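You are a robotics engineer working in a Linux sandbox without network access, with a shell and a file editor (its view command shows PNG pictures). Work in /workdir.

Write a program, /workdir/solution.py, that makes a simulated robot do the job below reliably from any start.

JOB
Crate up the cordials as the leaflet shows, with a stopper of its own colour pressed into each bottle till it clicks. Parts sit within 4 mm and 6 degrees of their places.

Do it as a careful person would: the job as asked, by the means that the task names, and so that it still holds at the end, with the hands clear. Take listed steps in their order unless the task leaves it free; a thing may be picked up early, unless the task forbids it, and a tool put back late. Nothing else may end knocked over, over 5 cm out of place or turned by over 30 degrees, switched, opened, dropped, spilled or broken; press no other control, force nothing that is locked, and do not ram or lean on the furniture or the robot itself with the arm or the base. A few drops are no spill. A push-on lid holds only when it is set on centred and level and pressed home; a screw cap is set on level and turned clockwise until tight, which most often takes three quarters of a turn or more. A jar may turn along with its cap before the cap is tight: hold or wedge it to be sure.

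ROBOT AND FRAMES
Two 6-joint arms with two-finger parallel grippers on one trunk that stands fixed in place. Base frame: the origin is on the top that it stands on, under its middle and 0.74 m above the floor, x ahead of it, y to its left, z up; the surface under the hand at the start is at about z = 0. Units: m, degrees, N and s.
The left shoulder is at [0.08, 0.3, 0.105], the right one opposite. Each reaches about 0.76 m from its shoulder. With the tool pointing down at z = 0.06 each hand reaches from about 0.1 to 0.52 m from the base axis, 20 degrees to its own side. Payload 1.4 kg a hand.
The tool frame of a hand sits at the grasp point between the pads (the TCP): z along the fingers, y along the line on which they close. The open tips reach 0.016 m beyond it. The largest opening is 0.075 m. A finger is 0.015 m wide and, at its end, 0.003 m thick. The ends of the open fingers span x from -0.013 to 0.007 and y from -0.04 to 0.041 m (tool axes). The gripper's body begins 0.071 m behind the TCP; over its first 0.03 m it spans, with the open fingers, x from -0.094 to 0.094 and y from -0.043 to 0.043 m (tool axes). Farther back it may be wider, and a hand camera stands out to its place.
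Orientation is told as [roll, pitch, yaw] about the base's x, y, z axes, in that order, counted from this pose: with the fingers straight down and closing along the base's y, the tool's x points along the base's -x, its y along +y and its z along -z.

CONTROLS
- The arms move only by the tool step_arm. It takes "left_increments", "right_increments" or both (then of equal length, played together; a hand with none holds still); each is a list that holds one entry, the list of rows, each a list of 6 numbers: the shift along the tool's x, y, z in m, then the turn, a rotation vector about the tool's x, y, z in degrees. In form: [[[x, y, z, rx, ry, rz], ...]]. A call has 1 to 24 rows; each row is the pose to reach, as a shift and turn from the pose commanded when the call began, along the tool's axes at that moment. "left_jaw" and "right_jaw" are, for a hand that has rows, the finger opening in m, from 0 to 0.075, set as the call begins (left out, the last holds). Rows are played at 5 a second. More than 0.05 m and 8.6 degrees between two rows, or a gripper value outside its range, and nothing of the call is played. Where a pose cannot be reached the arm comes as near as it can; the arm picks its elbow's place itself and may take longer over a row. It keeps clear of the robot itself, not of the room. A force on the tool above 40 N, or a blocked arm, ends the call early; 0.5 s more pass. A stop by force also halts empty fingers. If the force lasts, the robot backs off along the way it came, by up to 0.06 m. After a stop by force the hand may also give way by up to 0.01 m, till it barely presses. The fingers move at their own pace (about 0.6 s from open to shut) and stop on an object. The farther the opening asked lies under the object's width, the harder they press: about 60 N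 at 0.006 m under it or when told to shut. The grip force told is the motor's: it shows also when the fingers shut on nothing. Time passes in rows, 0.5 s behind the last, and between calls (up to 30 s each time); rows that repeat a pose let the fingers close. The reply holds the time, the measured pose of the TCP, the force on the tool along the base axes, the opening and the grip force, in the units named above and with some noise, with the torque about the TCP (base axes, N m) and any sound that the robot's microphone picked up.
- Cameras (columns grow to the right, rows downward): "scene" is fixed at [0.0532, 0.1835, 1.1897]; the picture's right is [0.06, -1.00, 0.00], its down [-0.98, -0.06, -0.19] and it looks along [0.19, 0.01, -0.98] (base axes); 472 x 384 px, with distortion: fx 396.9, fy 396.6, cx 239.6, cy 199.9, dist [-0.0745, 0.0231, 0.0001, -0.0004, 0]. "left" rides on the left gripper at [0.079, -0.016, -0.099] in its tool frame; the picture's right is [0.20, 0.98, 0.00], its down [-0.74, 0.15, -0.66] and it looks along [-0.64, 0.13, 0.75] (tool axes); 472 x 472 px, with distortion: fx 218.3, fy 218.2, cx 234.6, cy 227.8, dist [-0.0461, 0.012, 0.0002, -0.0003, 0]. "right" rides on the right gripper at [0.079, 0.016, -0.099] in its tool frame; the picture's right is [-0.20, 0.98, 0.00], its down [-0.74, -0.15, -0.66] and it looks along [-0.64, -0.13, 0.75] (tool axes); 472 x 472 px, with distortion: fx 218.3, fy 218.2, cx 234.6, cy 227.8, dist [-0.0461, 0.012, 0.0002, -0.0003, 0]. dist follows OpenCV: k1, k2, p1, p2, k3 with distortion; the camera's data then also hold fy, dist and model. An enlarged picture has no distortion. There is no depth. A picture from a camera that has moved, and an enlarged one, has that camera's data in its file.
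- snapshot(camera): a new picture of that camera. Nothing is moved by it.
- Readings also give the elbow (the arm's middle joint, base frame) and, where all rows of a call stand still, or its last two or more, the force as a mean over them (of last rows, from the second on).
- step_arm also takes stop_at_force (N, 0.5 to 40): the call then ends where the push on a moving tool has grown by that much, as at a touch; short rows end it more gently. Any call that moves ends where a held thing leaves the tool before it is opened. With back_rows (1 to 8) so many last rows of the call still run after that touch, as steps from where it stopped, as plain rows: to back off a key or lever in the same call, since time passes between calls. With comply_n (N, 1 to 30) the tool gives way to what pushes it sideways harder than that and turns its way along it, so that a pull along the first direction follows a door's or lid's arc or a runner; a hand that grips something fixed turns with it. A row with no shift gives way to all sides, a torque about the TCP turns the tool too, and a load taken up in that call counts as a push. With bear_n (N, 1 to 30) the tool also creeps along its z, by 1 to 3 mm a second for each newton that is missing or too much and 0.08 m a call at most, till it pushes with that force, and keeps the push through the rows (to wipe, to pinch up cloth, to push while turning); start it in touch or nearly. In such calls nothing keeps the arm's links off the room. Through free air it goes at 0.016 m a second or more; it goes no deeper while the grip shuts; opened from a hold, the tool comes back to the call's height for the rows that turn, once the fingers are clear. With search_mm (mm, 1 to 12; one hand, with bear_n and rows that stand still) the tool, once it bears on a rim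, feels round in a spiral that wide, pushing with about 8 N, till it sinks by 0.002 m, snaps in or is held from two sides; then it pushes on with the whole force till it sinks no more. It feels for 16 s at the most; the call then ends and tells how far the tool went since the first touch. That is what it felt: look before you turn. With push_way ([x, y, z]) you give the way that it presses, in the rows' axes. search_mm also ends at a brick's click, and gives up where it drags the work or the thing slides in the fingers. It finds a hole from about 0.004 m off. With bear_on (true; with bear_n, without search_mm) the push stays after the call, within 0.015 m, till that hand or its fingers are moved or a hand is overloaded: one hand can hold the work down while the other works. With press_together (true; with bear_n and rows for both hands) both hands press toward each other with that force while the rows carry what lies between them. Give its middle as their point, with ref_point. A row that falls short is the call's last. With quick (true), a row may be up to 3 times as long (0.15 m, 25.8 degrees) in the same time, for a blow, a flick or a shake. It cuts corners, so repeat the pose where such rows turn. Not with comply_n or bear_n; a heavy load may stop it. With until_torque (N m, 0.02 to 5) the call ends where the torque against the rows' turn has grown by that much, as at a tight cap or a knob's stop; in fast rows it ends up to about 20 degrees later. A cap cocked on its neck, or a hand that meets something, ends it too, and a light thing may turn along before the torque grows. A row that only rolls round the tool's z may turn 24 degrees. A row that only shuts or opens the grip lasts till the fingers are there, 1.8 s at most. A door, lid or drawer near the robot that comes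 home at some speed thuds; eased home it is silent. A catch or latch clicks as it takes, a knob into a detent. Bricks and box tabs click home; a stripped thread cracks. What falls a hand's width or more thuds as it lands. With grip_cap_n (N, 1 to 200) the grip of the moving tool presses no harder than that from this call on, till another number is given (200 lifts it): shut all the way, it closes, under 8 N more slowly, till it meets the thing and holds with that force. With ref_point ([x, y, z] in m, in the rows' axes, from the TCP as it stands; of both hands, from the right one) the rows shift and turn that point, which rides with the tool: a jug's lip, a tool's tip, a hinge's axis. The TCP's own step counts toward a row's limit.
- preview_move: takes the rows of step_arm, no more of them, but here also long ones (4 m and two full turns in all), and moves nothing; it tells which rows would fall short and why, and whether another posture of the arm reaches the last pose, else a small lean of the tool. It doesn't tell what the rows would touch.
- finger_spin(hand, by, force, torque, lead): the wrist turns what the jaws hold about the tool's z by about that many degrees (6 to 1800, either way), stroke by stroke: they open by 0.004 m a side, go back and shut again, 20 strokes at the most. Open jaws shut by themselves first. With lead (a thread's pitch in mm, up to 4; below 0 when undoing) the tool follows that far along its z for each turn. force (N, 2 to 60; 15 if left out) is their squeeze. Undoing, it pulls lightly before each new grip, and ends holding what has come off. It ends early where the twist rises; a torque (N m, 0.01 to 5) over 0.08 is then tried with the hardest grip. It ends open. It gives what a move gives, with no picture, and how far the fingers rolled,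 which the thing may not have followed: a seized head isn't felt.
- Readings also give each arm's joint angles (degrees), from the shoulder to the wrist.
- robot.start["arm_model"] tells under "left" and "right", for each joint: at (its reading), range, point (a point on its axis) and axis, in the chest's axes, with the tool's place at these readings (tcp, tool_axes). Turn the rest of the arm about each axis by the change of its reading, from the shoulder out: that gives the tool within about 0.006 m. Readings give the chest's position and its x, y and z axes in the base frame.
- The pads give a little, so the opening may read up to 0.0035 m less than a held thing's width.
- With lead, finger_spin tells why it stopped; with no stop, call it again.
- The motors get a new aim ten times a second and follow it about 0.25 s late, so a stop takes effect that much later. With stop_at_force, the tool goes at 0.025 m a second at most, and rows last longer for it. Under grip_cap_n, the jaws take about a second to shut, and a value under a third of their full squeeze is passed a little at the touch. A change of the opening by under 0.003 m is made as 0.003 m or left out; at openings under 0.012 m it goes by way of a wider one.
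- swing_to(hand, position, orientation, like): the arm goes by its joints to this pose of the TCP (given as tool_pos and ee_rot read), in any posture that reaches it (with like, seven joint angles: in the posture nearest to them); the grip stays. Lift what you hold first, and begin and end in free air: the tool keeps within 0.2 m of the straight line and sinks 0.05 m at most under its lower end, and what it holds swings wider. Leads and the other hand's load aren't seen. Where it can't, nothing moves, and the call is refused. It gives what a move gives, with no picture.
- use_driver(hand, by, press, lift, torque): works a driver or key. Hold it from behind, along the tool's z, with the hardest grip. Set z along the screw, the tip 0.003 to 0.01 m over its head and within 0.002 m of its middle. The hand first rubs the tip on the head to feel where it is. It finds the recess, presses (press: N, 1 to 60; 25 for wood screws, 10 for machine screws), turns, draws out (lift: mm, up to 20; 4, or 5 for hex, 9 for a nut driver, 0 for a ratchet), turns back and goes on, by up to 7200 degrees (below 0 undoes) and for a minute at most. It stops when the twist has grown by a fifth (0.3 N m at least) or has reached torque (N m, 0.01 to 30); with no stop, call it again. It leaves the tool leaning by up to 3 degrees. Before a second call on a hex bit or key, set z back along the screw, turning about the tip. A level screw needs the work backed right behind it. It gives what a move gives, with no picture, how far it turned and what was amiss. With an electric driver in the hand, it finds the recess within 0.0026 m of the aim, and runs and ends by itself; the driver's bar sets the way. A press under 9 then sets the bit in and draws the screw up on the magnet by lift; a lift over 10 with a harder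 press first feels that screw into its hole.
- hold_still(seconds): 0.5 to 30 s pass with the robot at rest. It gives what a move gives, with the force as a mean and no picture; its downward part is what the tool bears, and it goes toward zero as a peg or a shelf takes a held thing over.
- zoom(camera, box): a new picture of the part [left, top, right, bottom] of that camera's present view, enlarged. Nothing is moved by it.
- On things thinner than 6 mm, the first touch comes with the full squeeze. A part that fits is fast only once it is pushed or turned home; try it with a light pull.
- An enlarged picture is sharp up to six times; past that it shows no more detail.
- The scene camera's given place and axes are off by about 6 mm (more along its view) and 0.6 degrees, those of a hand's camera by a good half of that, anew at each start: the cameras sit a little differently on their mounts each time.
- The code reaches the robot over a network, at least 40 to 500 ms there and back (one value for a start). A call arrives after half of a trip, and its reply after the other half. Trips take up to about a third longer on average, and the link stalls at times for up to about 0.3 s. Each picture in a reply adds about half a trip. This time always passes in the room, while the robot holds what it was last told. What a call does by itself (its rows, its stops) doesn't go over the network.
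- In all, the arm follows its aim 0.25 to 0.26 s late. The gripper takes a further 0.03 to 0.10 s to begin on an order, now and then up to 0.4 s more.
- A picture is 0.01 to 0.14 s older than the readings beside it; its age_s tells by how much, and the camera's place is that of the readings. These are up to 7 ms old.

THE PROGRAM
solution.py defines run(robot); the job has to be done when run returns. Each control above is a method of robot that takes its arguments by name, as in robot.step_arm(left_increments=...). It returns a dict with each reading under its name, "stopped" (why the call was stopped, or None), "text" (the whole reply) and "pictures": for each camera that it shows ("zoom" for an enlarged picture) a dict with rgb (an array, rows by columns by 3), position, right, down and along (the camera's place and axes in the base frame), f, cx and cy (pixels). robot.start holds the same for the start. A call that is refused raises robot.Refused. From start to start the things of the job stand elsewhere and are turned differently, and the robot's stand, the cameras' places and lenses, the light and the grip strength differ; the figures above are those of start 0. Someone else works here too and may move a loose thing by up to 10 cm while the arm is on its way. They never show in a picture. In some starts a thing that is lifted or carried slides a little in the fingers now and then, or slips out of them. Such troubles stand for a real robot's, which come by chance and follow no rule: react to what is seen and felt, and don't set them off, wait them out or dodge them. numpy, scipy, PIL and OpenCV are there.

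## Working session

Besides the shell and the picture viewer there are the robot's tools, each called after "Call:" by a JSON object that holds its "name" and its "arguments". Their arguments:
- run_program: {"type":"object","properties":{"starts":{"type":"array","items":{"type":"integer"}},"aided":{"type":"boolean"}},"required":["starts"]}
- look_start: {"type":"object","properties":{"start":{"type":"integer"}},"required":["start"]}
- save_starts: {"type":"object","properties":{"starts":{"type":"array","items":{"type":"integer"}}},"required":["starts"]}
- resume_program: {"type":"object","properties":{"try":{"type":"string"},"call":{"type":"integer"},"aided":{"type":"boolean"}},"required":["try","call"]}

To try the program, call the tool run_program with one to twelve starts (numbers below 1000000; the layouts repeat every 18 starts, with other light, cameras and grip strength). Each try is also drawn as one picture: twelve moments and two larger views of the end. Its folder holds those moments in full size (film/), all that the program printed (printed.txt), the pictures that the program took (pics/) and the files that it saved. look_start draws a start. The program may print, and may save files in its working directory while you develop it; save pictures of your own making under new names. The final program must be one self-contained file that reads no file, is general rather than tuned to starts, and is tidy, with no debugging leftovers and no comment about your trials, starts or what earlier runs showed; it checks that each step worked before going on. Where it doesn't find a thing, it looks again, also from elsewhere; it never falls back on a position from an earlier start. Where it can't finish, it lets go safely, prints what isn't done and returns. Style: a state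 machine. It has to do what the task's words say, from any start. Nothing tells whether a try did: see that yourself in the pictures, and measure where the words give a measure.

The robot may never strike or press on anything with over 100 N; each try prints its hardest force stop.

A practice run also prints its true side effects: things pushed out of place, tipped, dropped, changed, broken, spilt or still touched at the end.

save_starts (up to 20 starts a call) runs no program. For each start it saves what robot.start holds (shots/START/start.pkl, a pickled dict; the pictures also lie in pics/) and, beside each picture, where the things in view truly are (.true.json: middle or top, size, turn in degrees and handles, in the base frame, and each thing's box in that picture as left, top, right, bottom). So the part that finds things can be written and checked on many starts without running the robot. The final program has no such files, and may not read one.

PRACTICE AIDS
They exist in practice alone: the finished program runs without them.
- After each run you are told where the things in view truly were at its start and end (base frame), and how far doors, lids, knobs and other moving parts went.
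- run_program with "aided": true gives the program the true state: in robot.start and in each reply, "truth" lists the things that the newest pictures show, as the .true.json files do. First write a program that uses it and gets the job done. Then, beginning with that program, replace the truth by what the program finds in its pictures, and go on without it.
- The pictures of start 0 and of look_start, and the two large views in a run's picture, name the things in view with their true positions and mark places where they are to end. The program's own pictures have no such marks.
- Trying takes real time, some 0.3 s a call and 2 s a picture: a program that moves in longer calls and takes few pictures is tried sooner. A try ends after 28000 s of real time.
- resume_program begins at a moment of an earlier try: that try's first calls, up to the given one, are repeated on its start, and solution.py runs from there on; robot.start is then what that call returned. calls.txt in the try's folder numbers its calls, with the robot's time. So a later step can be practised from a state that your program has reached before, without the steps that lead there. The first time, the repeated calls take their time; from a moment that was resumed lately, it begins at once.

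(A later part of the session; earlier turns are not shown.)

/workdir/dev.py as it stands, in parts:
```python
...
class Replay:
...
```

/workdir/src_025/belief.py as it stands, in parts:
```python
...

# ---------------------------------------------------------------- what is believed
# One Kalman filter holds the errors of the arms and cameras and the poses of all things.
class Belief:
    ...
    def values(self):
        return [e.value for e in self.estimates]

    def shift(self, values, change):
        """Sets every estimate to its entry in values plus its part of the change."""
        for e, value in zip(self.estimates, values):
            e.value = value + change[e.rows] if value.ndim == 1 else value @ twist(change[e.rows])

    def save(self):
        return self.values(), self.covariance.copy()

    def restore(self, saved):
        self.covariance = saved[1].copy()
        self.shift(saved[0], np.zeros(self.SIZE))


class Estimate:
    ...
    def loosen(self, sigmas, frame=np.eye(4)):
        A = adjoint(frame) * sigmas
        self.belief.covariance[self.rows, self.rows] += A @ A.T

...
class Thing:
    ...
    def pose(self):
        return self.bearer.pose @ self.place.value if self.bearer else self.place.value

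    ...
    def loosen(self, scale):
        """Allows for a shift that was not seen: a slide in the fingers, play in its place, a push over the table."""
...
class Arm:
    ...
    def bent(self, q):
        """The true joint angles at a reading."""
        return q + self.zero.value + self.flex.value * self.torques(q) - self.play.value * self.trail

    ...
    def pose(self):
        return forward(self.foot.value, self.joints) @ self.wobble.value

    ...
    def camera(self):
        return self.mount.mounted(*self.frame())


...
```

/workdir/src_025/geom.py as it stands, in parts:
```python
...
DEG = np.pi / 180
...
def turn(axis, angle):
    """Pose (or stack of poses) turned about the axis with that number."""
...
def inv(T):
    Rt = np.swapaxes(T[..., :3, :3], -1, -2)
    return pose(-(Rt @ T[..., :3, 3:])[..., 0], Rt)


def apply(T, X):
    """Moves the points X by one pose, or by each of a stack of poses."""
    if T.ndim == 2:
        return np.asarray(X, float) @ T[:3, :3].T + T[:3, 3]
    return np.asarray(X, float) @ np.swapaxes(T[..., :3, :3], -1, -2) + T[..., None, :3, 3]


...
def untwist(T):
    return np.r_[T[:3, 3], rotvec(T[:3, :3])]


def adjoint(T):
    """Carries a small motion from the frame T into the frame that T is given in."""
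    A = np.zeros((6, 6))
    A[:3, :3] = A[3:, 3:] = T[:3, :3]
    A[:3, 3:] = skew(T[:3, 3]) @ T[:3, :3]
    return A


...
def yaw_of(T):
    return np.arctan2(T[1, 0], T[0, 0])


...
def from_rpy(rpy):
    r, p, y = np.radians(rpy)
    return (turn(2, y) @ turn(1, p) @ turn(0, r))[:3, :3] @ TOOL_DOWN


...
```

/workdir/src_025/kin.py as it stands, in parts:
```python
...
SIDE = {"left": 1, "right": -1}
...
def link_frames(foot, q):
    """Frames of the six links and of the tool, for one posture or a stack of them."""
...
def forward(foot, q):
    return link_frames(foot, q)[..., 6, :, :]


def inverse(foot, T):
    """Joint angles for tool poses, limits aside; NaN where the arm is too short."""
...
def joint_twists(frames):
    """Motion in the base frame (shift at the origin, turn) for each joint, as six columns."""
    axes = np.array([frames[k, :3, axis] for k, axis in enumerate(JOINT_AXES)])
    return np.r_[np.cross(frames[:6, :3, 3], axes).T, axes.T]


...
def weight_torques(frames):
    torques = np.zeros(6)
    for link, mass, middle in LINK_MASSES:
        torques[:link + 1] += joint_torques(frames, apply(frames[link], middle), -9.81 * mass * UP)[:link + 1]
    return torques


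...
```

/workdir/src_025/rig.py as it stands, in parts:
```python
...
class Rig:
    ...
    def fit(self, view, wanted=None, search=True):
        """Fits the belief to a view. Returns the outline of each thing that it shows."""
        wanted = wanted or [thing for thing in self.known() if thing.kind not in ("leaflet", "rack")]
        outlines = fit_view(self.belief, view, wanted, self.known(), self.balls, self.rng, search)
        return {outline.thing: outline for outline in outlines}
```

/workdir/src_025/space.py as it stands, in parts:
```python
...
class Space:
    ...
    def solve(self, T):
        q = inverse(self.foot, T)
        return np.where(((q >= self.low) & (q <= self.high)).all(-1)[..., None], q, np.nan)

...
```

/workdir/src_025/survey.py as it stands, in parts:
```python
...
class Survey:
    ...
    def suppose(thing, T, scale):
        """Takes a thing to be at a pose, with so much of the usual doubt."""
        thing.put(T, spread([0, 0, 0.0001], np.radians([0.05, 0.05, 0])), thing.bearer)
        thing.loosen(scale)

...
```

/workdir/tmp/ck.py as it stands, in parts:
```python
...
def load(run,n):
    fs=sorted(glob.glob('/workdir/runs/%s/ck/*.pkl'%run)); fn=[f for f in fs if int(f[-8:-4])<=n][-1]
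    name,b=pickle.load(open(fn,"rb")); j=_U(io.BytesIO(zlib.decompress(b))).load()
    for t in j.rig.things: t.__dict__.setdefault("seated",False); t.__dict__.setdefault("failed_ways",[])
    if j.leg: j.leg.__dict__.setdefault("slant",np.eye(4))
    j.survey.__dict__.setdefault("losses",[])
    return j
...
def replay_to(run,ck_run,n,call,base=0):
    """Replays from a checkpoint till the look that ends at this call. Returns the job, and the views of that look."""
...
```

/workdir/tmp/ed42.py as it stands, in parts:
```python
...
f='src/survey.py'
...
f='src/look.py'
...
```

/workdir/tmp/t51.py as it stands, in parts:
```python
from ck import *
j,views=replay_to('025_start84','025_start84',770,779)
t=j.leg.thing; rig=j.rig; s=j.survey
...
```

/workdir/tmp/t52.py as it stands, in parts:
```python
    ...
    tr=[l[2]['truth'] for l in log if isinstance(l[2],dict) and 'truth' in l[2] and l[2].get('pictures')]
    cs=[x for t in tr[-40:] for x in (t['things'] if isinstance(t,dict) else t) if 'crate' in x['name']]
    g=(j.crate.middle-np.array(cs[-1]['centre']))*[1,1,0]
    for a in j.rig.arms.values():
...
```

```bash
cd /workdir; sed -i 's/for t in tr\[-40:\]/for t in tr/; s/    g=(j.crate.middle/    if not cs: continue\n    g=(j.crate.middle/' tmp/t52.py; ./py tmp/t52.py
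```

```text
84 l tcp [-15.   2.  -0.] foot [-20.   -9.3   0.4   0.1  -1.6   0. ] zero [ 1.6  1.  -0.1 -2.3  0.1 -1.8] flex [0.05 0.06 0.19 0.4 ]
84 r tcp [-10. -34.  -1.] foot [-29.9  -6.9  -0.1   0.6  -0.4   0. ] zero [ 2.4  0.2 -1.1 -6.9 -2.5  0.5] flex [ 0.02  0.12 -0.02  0.73]
85 l tcp [-3. -0. -0.] foot [-3.1 -3.2 -0.7 -0.1 -1.2  0. ] zero [ 1.1  0.5  0.2 -0.9 -1.3 -0.2] flex [0.03 0.06 0.18 0.68]
85 r tcp [ 2. -0. -0.] foot [18.2 -2.5 -4.4 -0.1 -1.3 -0. ] zero [0.  0.1 0.7 2.5 1.7 3.4] flex [0.05 0.03 0.13 0.67]
86 l tcp [-5.  2.  1.] foot [ 9.8 -2.8 -2.6 -0.4 -0.4  0. ] zero [ 0.2  0.4 -0.7  3.9  1.7  3.3] flex [0.03 0.07 0.07 0.65]
86 r tcp [ 5.  4. -2.] foot [-14.3  -6.5   0.8  -0.2  -0.2  -0. ] zero [ 1.3  0.2 -0.5 -4.6 -1.5 -2.7] flex [ 0.04 -0.01  0.28  0.36]
87 l tcp [-2.  1.  1.] foot [11.7 -3.5 -2.9  0.1 -0.7 -0. ] zero [ 0.3  0.2 -0.4  2.9  0.7 -1. ] flex [0.03 0.09 0.24 0.76]
87 r tcp [ 2. -1.  0.] foot [-15.8  -2.6   2.4   0.1  -0.3   0. ] zero [ 0.9  0.1 -0.6 -4.2 -1.5 -0.6] flex [0.03 0.08 0.01 1.11]
88 l tcp [-1.  2.  2.] foot [ 3.3  4.1 -0.9  0.  -1.1  0. ] zero [ 0.   0.2 -0.6  0.4 -0.3  1.9] flex [0.05 0.15 0.17 0.81]
88 r tcp [ 1.  7. -3.] foot [ 7.  -0.2 -1.4 -0.1 -1.4 -0. ] zero [-0.6  0.6  0.2  1.4  1.3  1.1] flex [0.04 0.04 0.17 0.92]
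89 l tcp [8. 3. 1.] foot [-7.3  6.9 -3.  -0.1 -0.9 -0. ] zero [-0.8  0.4 -2.4 -2.8 -0.3 -2. ] flex [0.07 0.19 0.4  1.12]
89 r tcp [-2.  2.  0.] foot [ 4.8  9.4 -2.1  0.  -1.1 -0. ] zero [-1.1  0.3 -0.   0.9  0.4  3.3] flex [0.05 0.07 0.14 0.82]
90 l tcp [0. 1. 1.] foot [ 7.2  1.6 -0.8 -0.2 -1.2 -0. ] zero [-0.2  0.3  0.4  0.7  1.   3.4] flex [0.05 0.   0.26 0.8 ]
90 r tcp [-0. -2.  2.] foot [ 9.3  0.8 -1.4  0.3 -1.3 -0. ] zero [ 0.   0.6 -0.6  1.6 -0.4  1.6] flex [0.05 0.16 0.36 0.92]
91 l tcp [4. 1. 0.] foot [20.1  2.4 -4.1 -0.2 -1.3 -0. ] zero [-1.3  0.6  0.1  2.8  1.7 -1. ] flex [0.02 0.05 0.18 0.76]
91 r tcp [-1.  1.  1.] foot [12.1  1.3 -2.8  0.1 -1.  -0. ] zero [-0.9  0.4  0.1  2.5  1.8 -0. ] flex [0.03 0.05 0.22 0.6 ]
92 l tcp [-2.  0.  0.] foot [-0.8  1.1 -2.2 -0.1 -0.7  0. ] zero [-0.1  0.4 -1.   0.5  0.8  3.5] flex [0.04 0.09 0.33 0.67]
92 r tcp [1. 0. 0.] foot [ 0.2 -1.2 -3.5 -0.1 -0.7  0. ] zero [ 0.4  0.2 -0.9 -0.  -0.6 -1.1] flex [0.04 0.05 0.17 0.4 ]
93 l tcp [5. 0. 1.] foot [ 2.2 -0.4 -0.7 -0.2 -0.5 -0. ] zero [-1.8  0.3 -1.  -0.3  4.2  0.8] flex [0.04 0.11 0.12 0.83]
93 r tcp [-2. -1.  1.] foot [ 7.8  6.4 -0.2  0.2 -1.  -0. ] zero [-0.5  0.6  0.2  1.4 -1.8 -1. ] flex [0.02 0.07 0.17 0.5 ]
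94 l tcp [-12.   2.   1.] foot [ 10.2 -10.2  -3.6  -0.4  -1.3   0. ] zero [ 1.9  1.  -0.3  4.5 -0.3 -1.8] flex [0.03 0.09 0.15 0.71]
94 r tcp [ 7.  3. -1.] foot [-13.4 -11.5   2.2  -0.5  -1.2   0. ] zero [ 1.6  0.4  0.7 -5.9  0.8 -1.2] flex [ 0.06 -0.04  0.22  0.44]
95 l tcp [-1. -1.  1.] foot [ 5.4 -0.8 -3.9 -0.1 -0.8  0. ] zero [ 0.4  0.1 -0.5  1.6 -0.5  1.9] flex [0.04 0.04 0.18 0.68]
95 r tcp [ 2. -1.  1.] foot [20.  -3.6 -5.  -0.  -0.5  0. ] zero [-0.1  0.6 -0.9  4.8  1.  -0. ] flex [0.02 0.03 0.25 0.78]
mean [-0.74 -0.32  0.44  2.64 -1.16 -1.76 -0.06 -0.98 -0.    0.09  0.46 -0.37  0.31  0.25 -0.    0.04  0.07  0.18  0.72]
sd [ 5.12  5.12  0.99 12.44  5.07  2.04  0.23  0.37  0.01  0.94  0.31  0.57  2.92  1.43  1.92  0.01  0.05  0.1   0.19]
foot 0 [-0.99  0.05  1.61  3.98 -0.3  -0.24  2.15] res 4.463293841627563
foot 1 [-5.94 -0.3   0.11 -0.04 -2.76  0.7   0.3 ] res 1.1789443810004603
foot 2 [-0.15  0.92  0.75 -0.63  0.16  0.05 -1.73] res 1.034269154335112
```

```bash
cd /workdir; cat > tmp/t53.py <<'E'
from ck import *
import sys
np.set_printoptions(precision=1,suppress=True,linewidth=220)
out=[]
for d in sorted(glob.glob('/workdir/runs/02[125]_*')):
    run=os.path.basename(d); ns=[int(f[-8:-4]) for f in sorted(glob.glob(d+'/ck/*.pkl'))]
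    j=load(run,ns[-1])
    log=pickle.load(open(d+'/rec.pkl','rb')); st=log[0][2]
    tr=[l[2]['truth'] for l in log if isinstance(l[2],dict) and 'truth' in l[2] and l[2].get('pictures')]
    cs=[x for t in tr for x in (t['things'] if isinstance(t,dict) else t) if 'crate' in x['name']]
    if not cs: continue
    c=np.array(cs[-1]['centre']); dy=(yaw_of(j.crate.pose)/DEG-cs[-1]['yaw']+90)%180-90
    s=run[-2:]+' yaw gauge %.1f '%dy; P=[];E=[]
    for a in j.rig.arms.values():
        T0=pose(st[a.hand+'_tool_pos'],from_rpy(st[a.hand+'_ee_rot'])); q=inverse(a.nominal_foot,T0); a.load=None; a.trail*=0
        P.append(T0[:3,3]); E.append(forward(a.foot.value,a.bent(q))[:3,3])
        s+=' | %s at %s'%(a.hand[0],T0[:3,3]*1e3)
    # best planar rigid gauge from both TCPs and the crate
    A=np.array(E+[j.crate.middle]); B=np.array(P+[c]); a0,b0=A.mean(0)*[1,1,0],B.mean(0)*[1,1,0]
    ang=np.arctan2(np.sum((A-a0)[:,0]*(B-b0)[:,1]-(A-a0)[:,1]*(B-b0)[:,0]),np.sum((A-a0)[:,:2]*(B-b0)[:,:2]))
    res=apply(turn(2,ang),A-a0)+b0-B; out.append(res)
    print(s,'ang %.1f'%(ang/DEG),'res',(res*1e3).ravel())
print(np.median(np.abs(out),0)*1e3*1.48)
E
./py tmp/t53.py
```

```text
55 yaw gauge -0.2  | l at [398.7 295.9 115.3] | r at [ 397.8 -299.5  126. ] ang -0.4 res [ 0.7  0.1 -0.3  0.3 -0.5  0.5 -0.9  0.5 -0. ]
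56 yaw gauge 1.1  | l at [396.1 295.  128.4] | r at [ 397.6 -295.9  127.6] ang -1.2 res [-0.1  0.4  1.4 -0.2 -0.5  0.8  0.3  0.1 -0.4]
58 yaw gauge -0.1  | l at [397.6 295.2 107.1] | r at [ 399.5 -295.9  127.4] ang 0.2 res [-0.2  1.2  1.7 -0.5  0.3 -1.6  0.7 -1.5 -0.3]
59 yaw gauge 0.8  | l at [397.1 295.3 116.7] | r at [ 398.5 -295.8  124.2] ang -0.3 res [-0.6  0.2  0.5 -0.3 -0.8  2.3  0.9  0.6 -0.1]
61 yaw gauge 0.8  | l at [396.3 296.  129.2] | r at [ 396.7 -295.1  127. ] ang -0.5 res [ 0.4  0.   0.   0.  -0.3  1.8 -0.5  0.3 -0.1]
62 yaw gauge -1.0  | l at [296.9 243.7 121.9] | r at [ 396.8 -295.4  124.4] ang 0.8 res [-0.5  1.   0.2 -0.2 -1.4  1.   0.6  0.4 -0.4]
64 yaw gauge 0.8  | l at [397.4 296.4 113. ] | r at [ 303.9 -296.6  127.9] ang -1.0 res [ 0.  -0.4  1.   0.1 -0.   0.6 -0.1  0.4 -0. ]
66 yaw gauge -0.6  | l at [395.9 295.8 126.5] | r at [ 160.  -531.8  120.4] ang 0.7 res [  2.8   9.6   1.1  -9.  -17.8  -0.6   6.2   8.2  -0. ]
67 yaw gauge -0.1  | l at [397.1 295.7 131.5] | r at [ 400.2 -298.9  126.1] ang 0.7 res [-0.1  0.3  0.3 -0.1  0.2  0.1  0.2 -0.5 -0.2]
68 yaw gauge 0.9  | l at [397.9 294.9 112.4] | r at [ 388.4 -221.2  131.1] ang -1.2 res [-0.5  0.4  0.8 -0.4  1.4 -0.7  0.9 -1.8 -0.3]
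69 yaw gauge 0.5  | l at [398.2 295.6 117.2] | r at [ 397.  -296.2  130.8] ang 0.3 res [-0.2  0.3 -1.1 -0.3 -0.  -0.2  0.4 -0.2 -0.4]
71 yaw gauge -0.7  | l at [394.6 295.5 124.5] | r at [ 397.  -295.4  124.7] ang 0.0 res [-0.4  2.2  0.7 -0.9 -1.2  1.3  1.4 -1.  -0. ]
72 yaw gauge 0.4  | l at [397.  295.5 121.3] | r at [ 397.3 -295.7  124.5] ang -0.4 res [-0.4  0.7  0.3 -0.  -1.1  1.5  0.5  0.4 -0.2]
73 yaw gauge -0.1  | l at [398.9 296.  115.9] | r at [ 398.3 -298.5  121.9] ang 0.2 res [ 0.2  0.8  0.4  0.3 -0.4  2.  -0.5 -0.3  0.1]
74 yaw gauge 0.8  | l at [396.3 294.7 122.8] | r at [ 396.4 -295.4  125.8] ang -1.0 res [ 0.2 -0.2 -0.5  0.3  0.3  0.6 -0.5 -0.1 -0.3]
75 yaw gauge 0.2  | l at [396.9 296.  129.9] | r at [ 396.9 -295.8  125. ] ang -0.6 res [ 0.3  1.2  1.6  0.3 -1.1  0.5 -0.5 -0.1 -0.3]
76 yaw gauge -1.0  | l at [397.3 295.2 107.3] | r at [ 399.5 -296.1  127.6] ang 0.5 res [-0.4  1.5  0.1 -1.   0.2 -1.1  1.5 -1.7 -0.5]
77 yaw gauge 1.2  | l at [396.8 295.2 116.3] | r at [ 398.5 -295.6  124.1] ang -0.7 res [-0.4 -0.2  0.1 -0.1 -0.8  2.   0.5  1.  -0.2]
78 yaw gauge 0.6  | l at [396.  295.6 121.3] | r at [ 396.8 -295.6  124.7] ang -0.1 res [-0.1  1.4  0.8 -0.  -1.9 -0.7  0.1  0.6 -0.4]
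79 yaw gauge -0.9  | l at [396.5 295.9 129.3] | r at [ 397.  -295.4  127. ] ang 0.9 res [ 0.2  0.1  0.6  0.   0.   0.2 -0.2 -0.1 -0.3]
80 yaw gauge -0.7  | l at [296.9 243.7 121.6] | r at [ 396.6 -295.6  124.5] ang 0.5 res [-0.4  0.9  1.1 -0.1 -0.7  0.1  0.5 -0.2 -0.3]
81 yaw gauge -0.5  | l at [396.9 295.4 130.1] | r at [ 378.9 -405.   124.3] ang 0.8 res [ 0.2  0.5  0.5  0.  -0.2  0.3 -0.2 -0.3 -0.3]
82 yaw gauge 1.6  | l at [397.6 296.1 112.8] | r at [ 304.  -296.3  128. ] ang -2.0 res [-0.3  0.3  0.9 -0.4 -0.6  1.3  0.7  0.3 -0.1]
83 yaw gauge -1.9  | l at [395.7 295.9 123.9] | r at [ 386.5 -218.8  127.5] ang 0.9 res [ 0.4  0.5  0.2  0.2 -0.4  1.8 -0.6 -0.1 -0.1]
84 yaw gauge 2.0  | l at [396.  295.6 126.6] | r at [ 160.3 -531.5  120.7] ang -1.2 res [  3.   10.7  -0.3  -9.8 -20.   -1.2   6.9   9.3   0.3]
85 yaw gauge 0.7  | l at [396.7 295.6 131.6] | r at [ 399.9 -296.1  127.2] ang -0.5 res [ 0.  -0.2 -0.1  0.  -0.  -0.3 -0.1  0.2 -0.2]
86 yaw gauge 0.7  | l at [398.  294.8 112.3] | r at [ 388.2 -223.5  131.9] ang -1.1 res [ 0.   0.1  1.   0.2  1.9 -2.2 -0.2 -2.1 -0.4]
87 yaw gauge 0.9  | l at [398.  295.7 117.2] | r at [ 396.9 -295.9  131. ] ang -0.4 res [ 0.1  0.7  0.7  0.2 -0.9  0.4 -0.2  0.2 -0.2]
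88 yaw gauge -0.6  | l at [396.1 295.4 121.4] | r at [ 157.2 -534.7  122.3] ang -0.0 res [-1.  -1.1  2.5  0.9  3.8 -3.1  0.1 -2.7 -0.2]
89 yaw gauge -0.5  | l at [394.5 295.4 124.7] | r at [ 397.  -295.6  124.5] ang 1.0 res [-0.1  0.5  0.7 -0.4 -0.6  0.4  0.5  0.1 -0. ]
90 yaw gauge -0.1  | l at [396.9 295.7 121.1] | r at [ 397.3 -295.5  124.4] ang 0.0 res [-0.   1.5  1.   0.  -1.8  1.5  0.   0.3 -0.2]
91 yaw gauge 0.9  | l at [398.8 295.9 115.6] | r at [ 398.4 -296.7  124.4] ang 0.5 res [ 0.8 -0.   0.3  0.5 -0.   0.6 -1.3  0.   0.1]
92 yaw gauge 0.4  | l at [396.3 295.  122.6] | r at [ 396.2 -295.6  125.7] ang -0.3 res [ 0.   0.2  0.4  0.  -0.1  0.2 -0.  -0.1 -0.3]
93 yaw gauge -1.3  | l at [397.4 295.8 130. ] | r at [ 397.2 -296.2  125.1] ang 0.6 res [ 0.5  0.7  0.6  0.4 -1.   0.9 -0.9  0.3 -0.3]
94 yaw gauge 2.2  | l at [398.  295.4 107.1] | r at [ 399.5 -296.   127.2] ang -1.8 res [ 0.2  0.5  1.1  0.5  1.1 -1.5 -0.8 -1.6 -0.2]
95 yaw gauge -0.3  | l at [396.8 295.5 116.5] | r at [ 398.4 -295.6  124.2] ang -0.3 res [-0.2 -0.2  0.7 -0.1 -0.5  1.   0.3  0.7 -0.1]
[[0.4 0.7 1. ]
 [0.4 0.9 1.2]
 [0.7 0.6 0.3]]
```

```bash
cd /workdir; cat > tmp/t54.py <<'E'
from ck import *
j,views=replay_to('025_start84','025_start84',770,779)
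t=j.leg.thing; rig=j.rig; s=j.survey; a=j.leg.arm; B=rig.belief
def rel():
    return apply(inv(a.camera()[0]),t.middle)*1e3
print('believed',rel())
sv=B.save(); a.wobble.loosen(a.WOBBLE*10); s.suppose(t,t.pose,1)
for _ in range(2): o=rig.fit(views[0],[t])
print('fitted',rel(),o[t].support,'wobble',untwist(a.wobble.value)*1e3); B.restore(sv)
def reprior(correlated,flex=None):
    B.restore(sv); rows=[];x=[];D=[];d=[]
    for arm in rig.arms.values():
        r=np.r_[arm.foot.rows,arm.zero.rows,arm.flex.rows.start+1:arm.flex.rows.start+5]
        val=np.r_[untwist(inv(arm.nominal_foot)@arm.foot.value),arm.zero.value,arm.flex.value[1:5]]
        s0=np.r_[[0.006,0.006,0.003,0.012,0.012,0.002],np.radians([1.5,1.5,2,2.5,3,2.5]),arm.FLEX[1:5]*.5]; m0=np.r_[np.zeros(12),arm.FLEX[1:5]]
        s1=s0.copy(); m1=m0.copy(); s1[:3]=[0.02,0.02,0.01] if correlated else [0.013,0.006,0.003]; s1[9]=3.2*DEG
        if flex: m1[12:]=np.radians([.04,.08,.2,.75]); s1[12:]=np.radians([.012,.04,.06,.2]); m1[4]=-1*DEG
        L1=np.diag(s1**-2.)
        if correlated:
            q=inverse(arm.nominal_foot,pose((0.397,0.296*SIDE[arm.hand],0.12),from_rpy([0,0,0]))); fr=link_frames(arm.nominal_foot,q)
            A=adjoint(inv(pose(fr[6][:3,3]))); tw=joint_twists(fr); tq=weight_torques(fr)
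            H=np.c_[A@adjoint(arm.nominal_foot),A@tw,(A@tw*tq)[:,1:5]][:3]
            Lm=H.T@H/0.004**2
        else: Lm=0*L1
        rows.append(r); D.append(L1+Lm-np.diag(s0**-2.)); d.append(L1@(m1-val)+Lm@(-val)-(m0-val)/s0**2)
    r=np.concatenate(rows); from scipy.linalg import block_diag
    D=block_diag(*D); d=np.concatenate(d); P=B.covariance
    ch=P[:,r]@np.linalg.solve(np.eye(len(r))+D@P[np.ix_(r,r)],d)
    B.shift(sv[0],ch)
    print(correlated,flex,rel(),'zero',a.zero.value/DEG,'flex',a.flex.value/DEG,'foot',untwist(inv(a.nominal_foot)@a.foot.value)*1e3)
for c in (0,1):
    for f in (0,1): reprior(c,f)
E
./py tmp/t54.py
```

```text
believed [ -0.547 -57.718 143.16 ]
fitted [  5.203 -53.454 148.128] 0.7299423648632967 wobble [ 2.726 -0.754  2.036  6.076 29.8   -4.226]
0 0 [ -0.55  -57.719 143.165] zero [ 2.286  0.356 -1.015 -7.021 -2.586  0.31 ] flex [0.    0.008 0.102 0.024 0.901 0.   ] foot [-19.412  10.266   0.219   9.448  -7.316   0.304]
0 1 [ -0.417 -57.603 143.294] zero [ 2.286  0.315 -0.843 -7.129 -2.583  0.308] flex [0.    0.012 0.083 0.084 0.895 0.   ] foot [-19.37   10.249   0.456   9.455  -7.395   0.303]
1 0 [ -0.516 -57.728 143.187] zero [ 2.236  0.355 -1.02  -7.017 -2.586  0.315] flex [0.    0.008 0.103 0.021 0.906 0.   ] foot [-19.608  10.204   0.235   9.448  -7.317   0.299]
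1 1 [ -0.4   -57.612 143.305] zero [ 2.236  0.313 -0.844 -7.126 -2.583  0.313] flex [0.    0.012 0.084 0.082 0.9   0.   ] foot [-19.566  10.191   0.479   9.454  -7.395   0.298]
```

```bash
cd /workdir; cat > tmp/t55.py <<'E'
import pickle,glob,os,collections,numpy as np
G=collections.defaultdict(list)
for d in sorted(glob.glob('/workdir/runs/02[125]_*')):
    if not os.path.exists(d+'/verd.pkl'): continue
    for v in pickle.load(open(d+'/verd.pkl','rb')):
        if v['f']>400 or v['cam']!='scene' and v['f']>225: G[(os.path.basename(d),v['n'],v['state'],v['name'],v['bearer'],tuple(np.round(v['pos'],3)))].append(v)
S=collections.defaultdict(list)
for k,vs in G.items():
    ne=sum(v['ne'] for v in vs); sup=sum(v['ne']*v['sup'] for v in vs)/(ne+1)
    kind=k[3].split()[-1]
    S[(k[2],kind,k[4])].append((sup,sum(v['v'] for v in vs),k[0],k[1],ne,len(vs)))
for k in sorted(S):
    if k[0] in('align','lift','reach','verify') and k[1] in('stopper','bottle','divider') and len(S[k])>20:
        a=sorted(S[k]); s=np.array([x[0] for x in a])
        print(k,len(a),'pct',np.percentile(s,[1,5,25,50]).round(2),'neg',sum(x[1]<0 for x in a),'low',[(round(x[0],2),x[1],x[2][2:3]+x[2][-3:].strip('t'),x[3],x[4]) for x in a[:7]])
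E
./py tmp/t55.py
```

```text
('align', 'bottle', 'Drive') 455 pct [0.42 0.5  0.56 0.59] neg 0 low [(0.0, 0, '275', 341, 0), (0.0, 0, '275', 344, 0), (np.float64(0.3), 2, '158', 294, 188), (np.float64(0.38), 1, '595', 540, 79), (np.float64(0.4), 1, '282', 457, 102), (np.float64(0.43), 1, '595', 532, 76), (np.float64(0.44), 2, '584', 527, 205)]
('align', 'bottle', 'NoneType') 910 pct [0.   0.   0.4  0.45] neg 0 low [(0.0, 0, '155', 108, 0), (0.0, 0, '155', 205, 0), (0.0, 0, '155', 205, 0), (0.0, 0, '155', 264, 0), (0.0, 0, '155', 371, 0), (0.0, 0, '156', 194, 0), (0.0, 0, '156', 247, 0)]
('align', 'bottle', 'Thing') 431 pct [0.34 0.39 0.45 0.5 ] neg 0 low [(np.float64(0.32), 2, '274', 757, 148), (np.float64(0.33), 3, '588', 717, 175), (np.float64(0.34), 2, '274', 753, 161), (np.float64(0.34), 2, '168', 593, 198), (np.float64(0.34), 1, '164', 633, 189), (np.float64(0.35), 2, '169', 514, 165), (np.float64(0.35), 2, '169', 520, 156)]
('align', 'divider', 'Drive') 233 pct [0.6  0.65 0.73 0.77] neg 0 low [(np.float64(0.46), 1, '584', 150, 243), (np.float64(0.53), 1, '276', 161, 257), (np.float64(0.6), 2, '584', 155, 254), (np.float64(0.62), 1, '276', 168, 377), (np.float64(0.63), 2, '158', 117, 265), (np.float64(0.63), 2, '158', 109, 266), (np.float64(0.63), 2, '161', 116, 191)]
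('align', 'stopper', 'Drive') 450 pct [0.41 0.49 0.57 0.63] neg 2 low [(np.float64(0.05), -1, '584', 806, 94), (np.float64(0.05), -1, '584', 801, 93), (np.float64(0.34), 1, '584', 309, 66), (np.float64(0.41), 2, '278', 671, 138), (np.float64(0.41), 2, '278', 735, 137), (np.float64(0.41), 2, '278', 742, 136), (np.float64(0.42), 2, '278', 677, 136)]
('align', 'stopper', 'NoneType') 1906 pct [0.   0.   0.   0.42] neg 1 low [(0.0, 0, '155', 108, 0), (0.0, 0, '155', 264, 0), (0.0, 0, '155', 318, 0), (0.0, 0, '155', 371, 0), (0.0, 0, '156', 95, 0), (0.0, 0, '156', 95, 0), (0.0, 0, '156', 140, 0)]
('lift', 'bottle', 'Drive') 234 pct [0.17 0.47 0.61 0.65] neg 10 low [(np.float64(0.16), -1, '155', 431, 101), (np.float64(0.16), -1, '155', 421, 105), (np.float64(0.17), -1, '155', 425, 105), (np.float64(0.17), -1, '155', 435, 104), (np.float64(0.17), -1, '155', 427, 104), (np.float64(0.17), -1, '158', 283, 78), (np.float64(0.17), -1, '155', 429, 105)]
('lift', 'bottle', 'NoneType') 910 pct [0.   0.   0.4  0.45] neg 0 low [(0.0, 0, '155', 105, 0), (0.0, 0, '155', 202, 0), (0.0, 0, '155', 368, 0), (0.0, 0, '156', 292, 0), (0.0, 0, '156', 342, 0), (0.0, 0, '156', 481, 0), (0.0, 0, '158', 286, 0)]
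('lift', 'divider', 'Drive') 108 pct [0.64 0.67 0.73 0.78] neg 0 low [(np.float64(0.59), 1, '276', 154, 117), (np.float64(0.64), 1, '584', 143, 121), (np.float64(0.65), 2, '591', 113, 200), (np.float64(0.65), 2, '273', 228, 181), (np.float64(0.66), 1, '588', 179, 166), (np.float64(0.66), 2, '155', 260, 195), (np.float64(0.67), 2, '588', 129, 229)]
('lift', 'stopper', 'Drive') 221 pct [0.39 0.48 0.61 0.68] neg 4 low [(np.float64(0.23), 1, '584', 793, 47), (np.float64(0.37), 2, '593', 654, 100), (np.float64(0.38), 2, '278', 665, 141), (np.float64(0.4), -1, '584', 302, 44), (np.float64(0.4), 2, '278', 793, 136), (np.float64(0.41), 2, '278', 729, 137), (np.float64(0.44), -1, '584', 298, 41)]
('lift', 'stopper', 'NoneType') 1914 pct [0.   0.   0.   0.41] neg 3 low [(0.0, -1, '169', 404, 0), (0.0, 0, '155', 202, 0), (0.0, 0, '155', 261, 0), (0.0, 0, '155', 315, 0), (0.0, 0, '155', 368, 0), (0.0, 0, '156', 715, 0), (0.0, 0, '158', 103, 0)]
('reach', 'bottle', 'NoneType') 442 pct [0.42 0.48 0.57 0.62] neg 0 low [(np.float64(0.4), 1, '168', 312, 117), (np.float64(0.41), 1, '168', 309, 134), (np.float64(0.41), 1, '171', 340, 133), (np.float64(0.42), 1, '281', 357, 127), (np.float64(0.42), 1, '171', 342, 104), (np.float64(0.42), 1, '274', 238, 123), (np.float64(0.44), 1, '274', 490, 117)]
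('reach', 'divider', 'Thing') 216 pct [0.59 0.68 0.76 0.8 ] neg 0 low [(np.float64(0.56), 1, '584', 198, 140), (np.float64(0.58), 2, '161', 211, 200), (np.float64(0.59), 1, '161', 200, 98), (np.float64(0.6), 1, '584', 194, 131), (np.float64(0.62), 1, '161', 203, 191), (np.float64(0.63), 0, '276', 120, 229), (np.float64(0.63), 1, '168', 161, 149)]
('reach', 'stopper', 'NoneType') 460 pct [0.03 0.45 0.59 0.66] neg 11 low [(np.float64(0.0), -1, '164', 658, 69), (np.float64(0.0), -1, '161', 605, 69), (np.float64(0.01), -1, '279', 533, 71), (np.float64(0.02), -1, '277', 630, 73), (np.float64(0.03), -1, '281', 572, 74), (np.float64(0.04), -1, '593', 600, 71), (np.float64(0.06), -1, '276', 1266, 73)]
('reach', 'stopper', 'Thing') 26 pct [0.1  0.16 0.27 0.61] neg 0 low [(np.float64(0.09), 1, '584', 836, 56), (np.float64(0.14), 1, '584', 834, 53), (np.float64(0.2), 1, '584', 879, 56), (np.float64(0.22), 1, '584', 857, 55), (np.float64(0.25), 1, '584', 901, 58), (np.float64(0.25), 2, '584', 899, 82), (np.float64(0.27), 1, '584', 927, 55)]
('verify', 'bottle', 'Thing') 217 pct [0.4  0.44 0.52 0.56] neg 0 low [(np.float64(0.39), 2, '584', 546, 156), (np.float64(0.39), 1, '171', 477, 131), (np.float64(0.4), 2, '594', 440, 182), (np.float64(0.41), 2, '171', 383, 175), (np.float64(0.41), 2, '167', 538, 114), (np.float64(0.41), 3, '587', 463, 243), (np.float64(0.42), 2, '162', 478, 116)]
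('verify', 'divider', 'Thing') 108 pct [0.71 0.73 0.8  0.84] neg 0 low [(np.float64(0.65), 1, '590', 130, 245), (np.float64(0.71), 2, '584', 233, 127), (np.float64(0.72), 3, '171', 137, 323), (np.float64(0.72), 1, '276', 188, 400), (np.float64(0.72), 3, '168', 106, 445), (np.float64(0.73), 2, '590', 252, 162), (np.float64(0.73), 3, '278', 130, 414)]
('verify', 'stopper', 'Thing') 219 pct [0.21 0.5  0.64 0.7 ] neg 1 low [(np.float64(0.05), -2, '584', 940, 107), (np.float64(0.18), 1, '584', 891, 103), (np.float64(0.19), 3, '584', 825, 101), (np.float64(0.28), 1, '584', 849, 108), (np.float64(0.34), 2, '584', 916, 133), (np.float64(0.35), 1, '584', 871, 110), (np.float64(0.41), 2, '275', 605, 87)]
```

```bash
cd /workdir; cat >> tmp/t55.py <<'E'
print()
for k in [('reach','stopper','NoneType'),('lift','stopper','Drive'),('lift','bottle','Drive'),('verify','stopper','NoneType')]:
    print(k,[(float(round(x[0],2)),x[1],x[2][2:3]+x[2][-3:].strip('t'),x[3],x[4]) for x in sorted(S[k]) if x[0]<0.46][:40])
E
./py tmp/t55.py | tail -4
```

```text
('reach', 'stopper', 'NoneType') [(0.0, -1, '164', 658, 69), (0.0, -1, '161', 605, 69), (0.01, -1, '279', 533, 71), (0.02, -1, '277', 630, 73), (0.03, -1, '281', 572, 74), (0.04, -1, '593', 600, 71), (0.06, -1, '276', 1266, 73), (0.08, -2, '278', 827, 84), (0.1, -1, '584', 1185, 85), (0.23, 1, '584', 789, 57), (0.25, 0, '584', 1385, 110), (0.27, 1, '584', 779, 57), (0.3, -1, '278', 1081, 88), (0.31, -1, '276', 1219, 72), (0.32, 1, '278', 1078, 101), (0.37, 1, '171', 734, 71), (0.39, 1, '584', 785, 67), (0.39, 1, '584', 631, 70), (0.4, 1, '586', 521, 74), (0.41, 1, '591', 674, 84), (0.43, 1, '171', 738, 78), (0.45, 1, '586', 561, 68), (0.45, 1, '586', 604, 73), (0.45, 1, '281', 620, 76), (0.45, 1, '584', 592, 70), (0.45, 1, '594', 860, 74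), (0.46, 1, '282', 492, 76), (0.46, 1, '282', 537, 42), (0.46, 1, '164', 540, 74)]
('lift', 'stopper', 'Drive') [(0.23, 1, '584', 793, 47), (0.37, 2, '593', 654, 100), (0.38, 2, '278', 665, 141), (0.4, -1, '584', 302, 44), (0.4, 2, '278', 793, 136), (0.41, 2, '278', 729, 137), (0.44, -1, '584', 298, 41), (0.45, 1, '274', 580, 61), (0.46, -1, '584', 300, 43)]
('lift', 'bottle', 'Drive') [(0.16, -1, '155', 431, 101), (0.16, -1, '155', 421, 105), (0.17, -1, '155', 425, 105), (0.17, -1, '155', 435, 104), (0.17, -1, '155', 427, 104), (0.17, -1, '158', 283, 78), (0.17, -1, '155', 429, 105), (0.17, -1, '155', 419, 105), (0.17, -1, '155', 423, 105), (0.17, -1, '155', 433, 105), (0.37, 1, '158', 285, 65), (0.45, 2, '584', 514, 163)]
('verify', 'stopper', 'NoneType') []
```

```bash
cd /workdir; for s in 87 91 93 94 95; do echo == $s; grep -n "TROUBLE\|STOPPED\|TEXT" runs/025_start$s/log.txt | grep -v "heard: snap" | cut -c1-230; done
```

```text
== 87
422: 365  708s STOPPED stopped in row 8 (right hand): the held thing left the tool; the commanded pose is now the measured one
423: 366  710s TROUBLE the right arm was stopped
== 91
487: 439  885s TROUBLE the rhubarb bottle does not sit right
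== 93
677: 600 1308s TROUBLE the plum stopper is not where it was
== 94
490: 440  784s TROUBLE the rhubarb bottle does not sit right
711: 633 1136s TEXT left hand out of reach, approached as far as the arm can: row 4 (row 4: the arm would meet the robot's body; short by 0.006 m and 0.0 degrees)
712: 634 1137s TROUBLE the left arm was stopped
724: 644 1158s TEXT left hand out of reach, approached as far as the arm can: row 5 (row 5: the arm would meet the robot's body; short by 0.004 m and 0.0 degrees)
725: 645 1159s TROUBLE the left arm was stopped
733: 653 1186s TEXT right hand out of reach, approached as far as the arm can: row 8 (row 8: the arm would meet the robot's body; short by 0.006 m and 1.0 degrees)
734: 654 1187s TROUBLE the right arm was stopped
== 95
410: 368  702s STOPPED stopped in row 12 (right hand): the arm was blocked; the commanded pose is now the measured one
411: 369  703s TROUBLE the right arm was stopped
414: 370  706s STOPPED stopped in row 10 (right hand): the arm was blocked; the commanded pose is now the measured one
415: 371  707s TROUBLE the right arm was stopped
773: 692 1318s STOPPED stopped in row 13 (right hand): the arm was blocked; the commanded pose is now the measured one
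```

```bash
cd /workdir; cat > tmp/t56.py <<'E'
from ck import *
R=Replay('025_start84')
for n in (287,296,300,309):
    im=cv2.imread(R.files[n])[...,::-1]; 
    print(n,[im[y-3:y+4,x-3:x+4].reshape(-1,3).mean(0).round().tolist() for x,y in ((235,215),(235,235),(235,255),(215,245),(235,275))])
E
./py tmp/t56.py; ./lg 025_start87 350 400 | grep -v "fit scene 0\|glide" | cut -c1-170 | head -40; ./lg 025_start95 355 380 | grep -v "fit scene 0" | cut -c1-170 | head -50
```

```text
287 [[6.0, 3.0, 3.0], [6.0, 2.0, 4.0], [31.0, 11.0, 39.0], [16.0, 6.0, 25.0], [66.0, 28.0, 69.0]]
296 [[7.0, 3.0, 4.0], [6.0, 3.0, 5.0], [7.0, 4.0, 7.0], [5.0, 3.0, 5.0], [9.0, 4.0, 25.0]]
300 [[39.0, 27.0, 16.0], [6.0, 3.0, 3.0], [5.0, 3.0, 4.0], [5.0, 2.0, 3.0], [5.0, 3.0, 6.0]]
309 [[154.0, 115.0, 70.0], [136.0, 96.0, 54.0], [134.0, 92.0, 50.0], [128.0, 89.0, 48.0], [116.0, 75.0, 53.0]]
 351 VERIFY
 354 fit right bottle n101 s0.61 err[-6.7 4.5 -1.2] tilt 0.3/0
 354 fit left bottle n37 s0.45 err[-6.4 4.5 -0.9] tilt 0.3/0
 354 fit scene bottle n37 s0.67 err[-6.2 4.4 -0.8] tilt 0.2/0
 354 CHOOSE
 354 APPROACH rhubarb bottle [ 288.6 -488.4 82.4] right lean 36 [ 0. 0. 153.] price 0.6 to [314.1 -2.3 7.7]
 356 go right [-36. -11. 7. -31. -1. -2.] miss [-0.6 0.2 -1.6]
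 358 fit right 0.55
 359 go right [-36. -13. 18. -40. -1. -2.] miss [-0.3 0.1 0.3]
 359 REACH
 361 fit right bottle n136 s0.62 err[-2.9 2.7 -0.5] tilt 0.0/0
 361 fit scene bottle n105 s0.70 err[-3.5 2.2 -0.6] tilt 0.0/0
 363 fit right bottle n116 s0.69 err[-4.3 1.3 -0.5] tilt 0.0/0
 363 GRASP
 364 LIFT
 365 STOPPED stopped in row 8 (right hand): the held thing left the tool; the commanded pose is now the measured one
 366 TROUBLE the right arm was stopped
 366 RECOVER
 366 LOST rhubarb bottle [ 301.4 -497.8 110.5]
 368 TRACE
 370 fit left bottle n75 s0.10 err[-82.1 112.7 -0.8] tilt 0.1/0
 370 fit scene bottle n98 s0.16 err[-82.1 112.7 -0.8] tilt 0.1/0
 370 NEG rhubarb bottle left seen 0.75 match -0.94 n75 s0.10 err[-82.1 112.7 -0.8] tilt 0.1/0
 370 NEG rhubarb bottle scene seen 0.75 match -1.00 n98 s0.16 err[-82.1 112.7 -0.8] tilt 0.1/0
 370 SEARCH
 383 fit scene 
 383 FOUND rhubarb bottle scene [ 291.2 -488.1 82.5] err[-2.8 0.9 -0.5] tilt 0.0/0
 394 fit scene bottle n50 s0.67 err[-2.8 0.8 -0.5] tilt 0.0/0
 397 fit left 0.69 0.53 0.49 0.54 0.72 0.51 0.41 0.45 0.48 0.49 0.60 0.70 0.39 0.31
 399 fit left 0.69 0.51 0.55 0.46 0.51 0.47 0.45 0.53 0.50 0.57 0.55 0.43 0.66 0.40 0.51
 356 fit right 
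 357 go right [ 34. 46. -29. -97. 6. 1.] miss [ 0.6 1.7 -3.7]
 357 REACH
 359 fit right bottle n58 s0.68 err[-4.3 8.2 -0.4] tilt 0.1/0
 359 fit scene bottle n41 s0.76 err[-4.8 8.1 -0.4] tilt 0.1/0
 360 glide r miss [-0.4 1.3 -1. ] push 0.0 F [5. 5. 0.] jaw 56.0 tilt 0.2
 361 glide r miss [-0.8 -1. 1.3] push 0.0 F [2. 2. 2.] jaw 56.0 tilt 0.1
 362 fit right bottle n92 s0.72 err[-5.5 8. -0.4] tilt 0.1/0
 363 glide r miss [ 0.8 -1.1 3.3] push 0.0 F [-8. -5. -1.] jaw 56.0 tilt 0.5
 364 glide r miss [ 0.9 -1.5 0.9] push 0.0 F [-2. -1. -0.] jaw 56.0 tilt 0.2
 365 glide r miss [ 0.8 -1.4 0.7] push 0.0 F [-1. -2. -0.] jaw 56.0 tilt 0.2
 366 glide r miss [ 0.1 -1. -1. ] push 0.0 F [-7. -5. -1.] jaw 56.0 tilt 0.4
 366 GRASP
 367 LIFT
 368 STOPPED stopped in row 12 (right hand): the arm was blocked; the commanded pose is now the measured one
 369 TROUBLE the right arm was stopped
 369 RECOVER
 369 LIFT
 370 STOPPED stopped in row 10 (right hand): the arm was blocked; the commanded pose is now the measured one
 371 TROUBLE the right arm was stopped
 371 RECOVER
 371 LIFT
 372 glide r miss [ 0.9 -0.2 1.4] h 20.4 push 0.0 F [-3. -2. -6.] jaw 25.8 tilt 0.4
 375 fit left bottle n77 s0.52 err[-3.2 7.3 -0.3] tilt 8.3/8 | crate n26 s0.87 err[-4.8 8.2 -0. ] tilt 0.0/0 miss [249. -16.5 20.1]
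 375 fit right bottle n89 s0.72 err[-3.7 7.5 -0. ] tilt 8.3/8 miss [248.5 -16.2 20.3]
 375 fit scene bottle n55 s0.77 err[-4.2 7.6 -0. ] tilt 8.2/8 miss [248.1 -15.9 20.3]
 376 CARRY
 378 go right [ 52. -3. 21. -97. 4. 1.] miss [ 0.4 -0.6 -1.6]
 378 ALIGN
```

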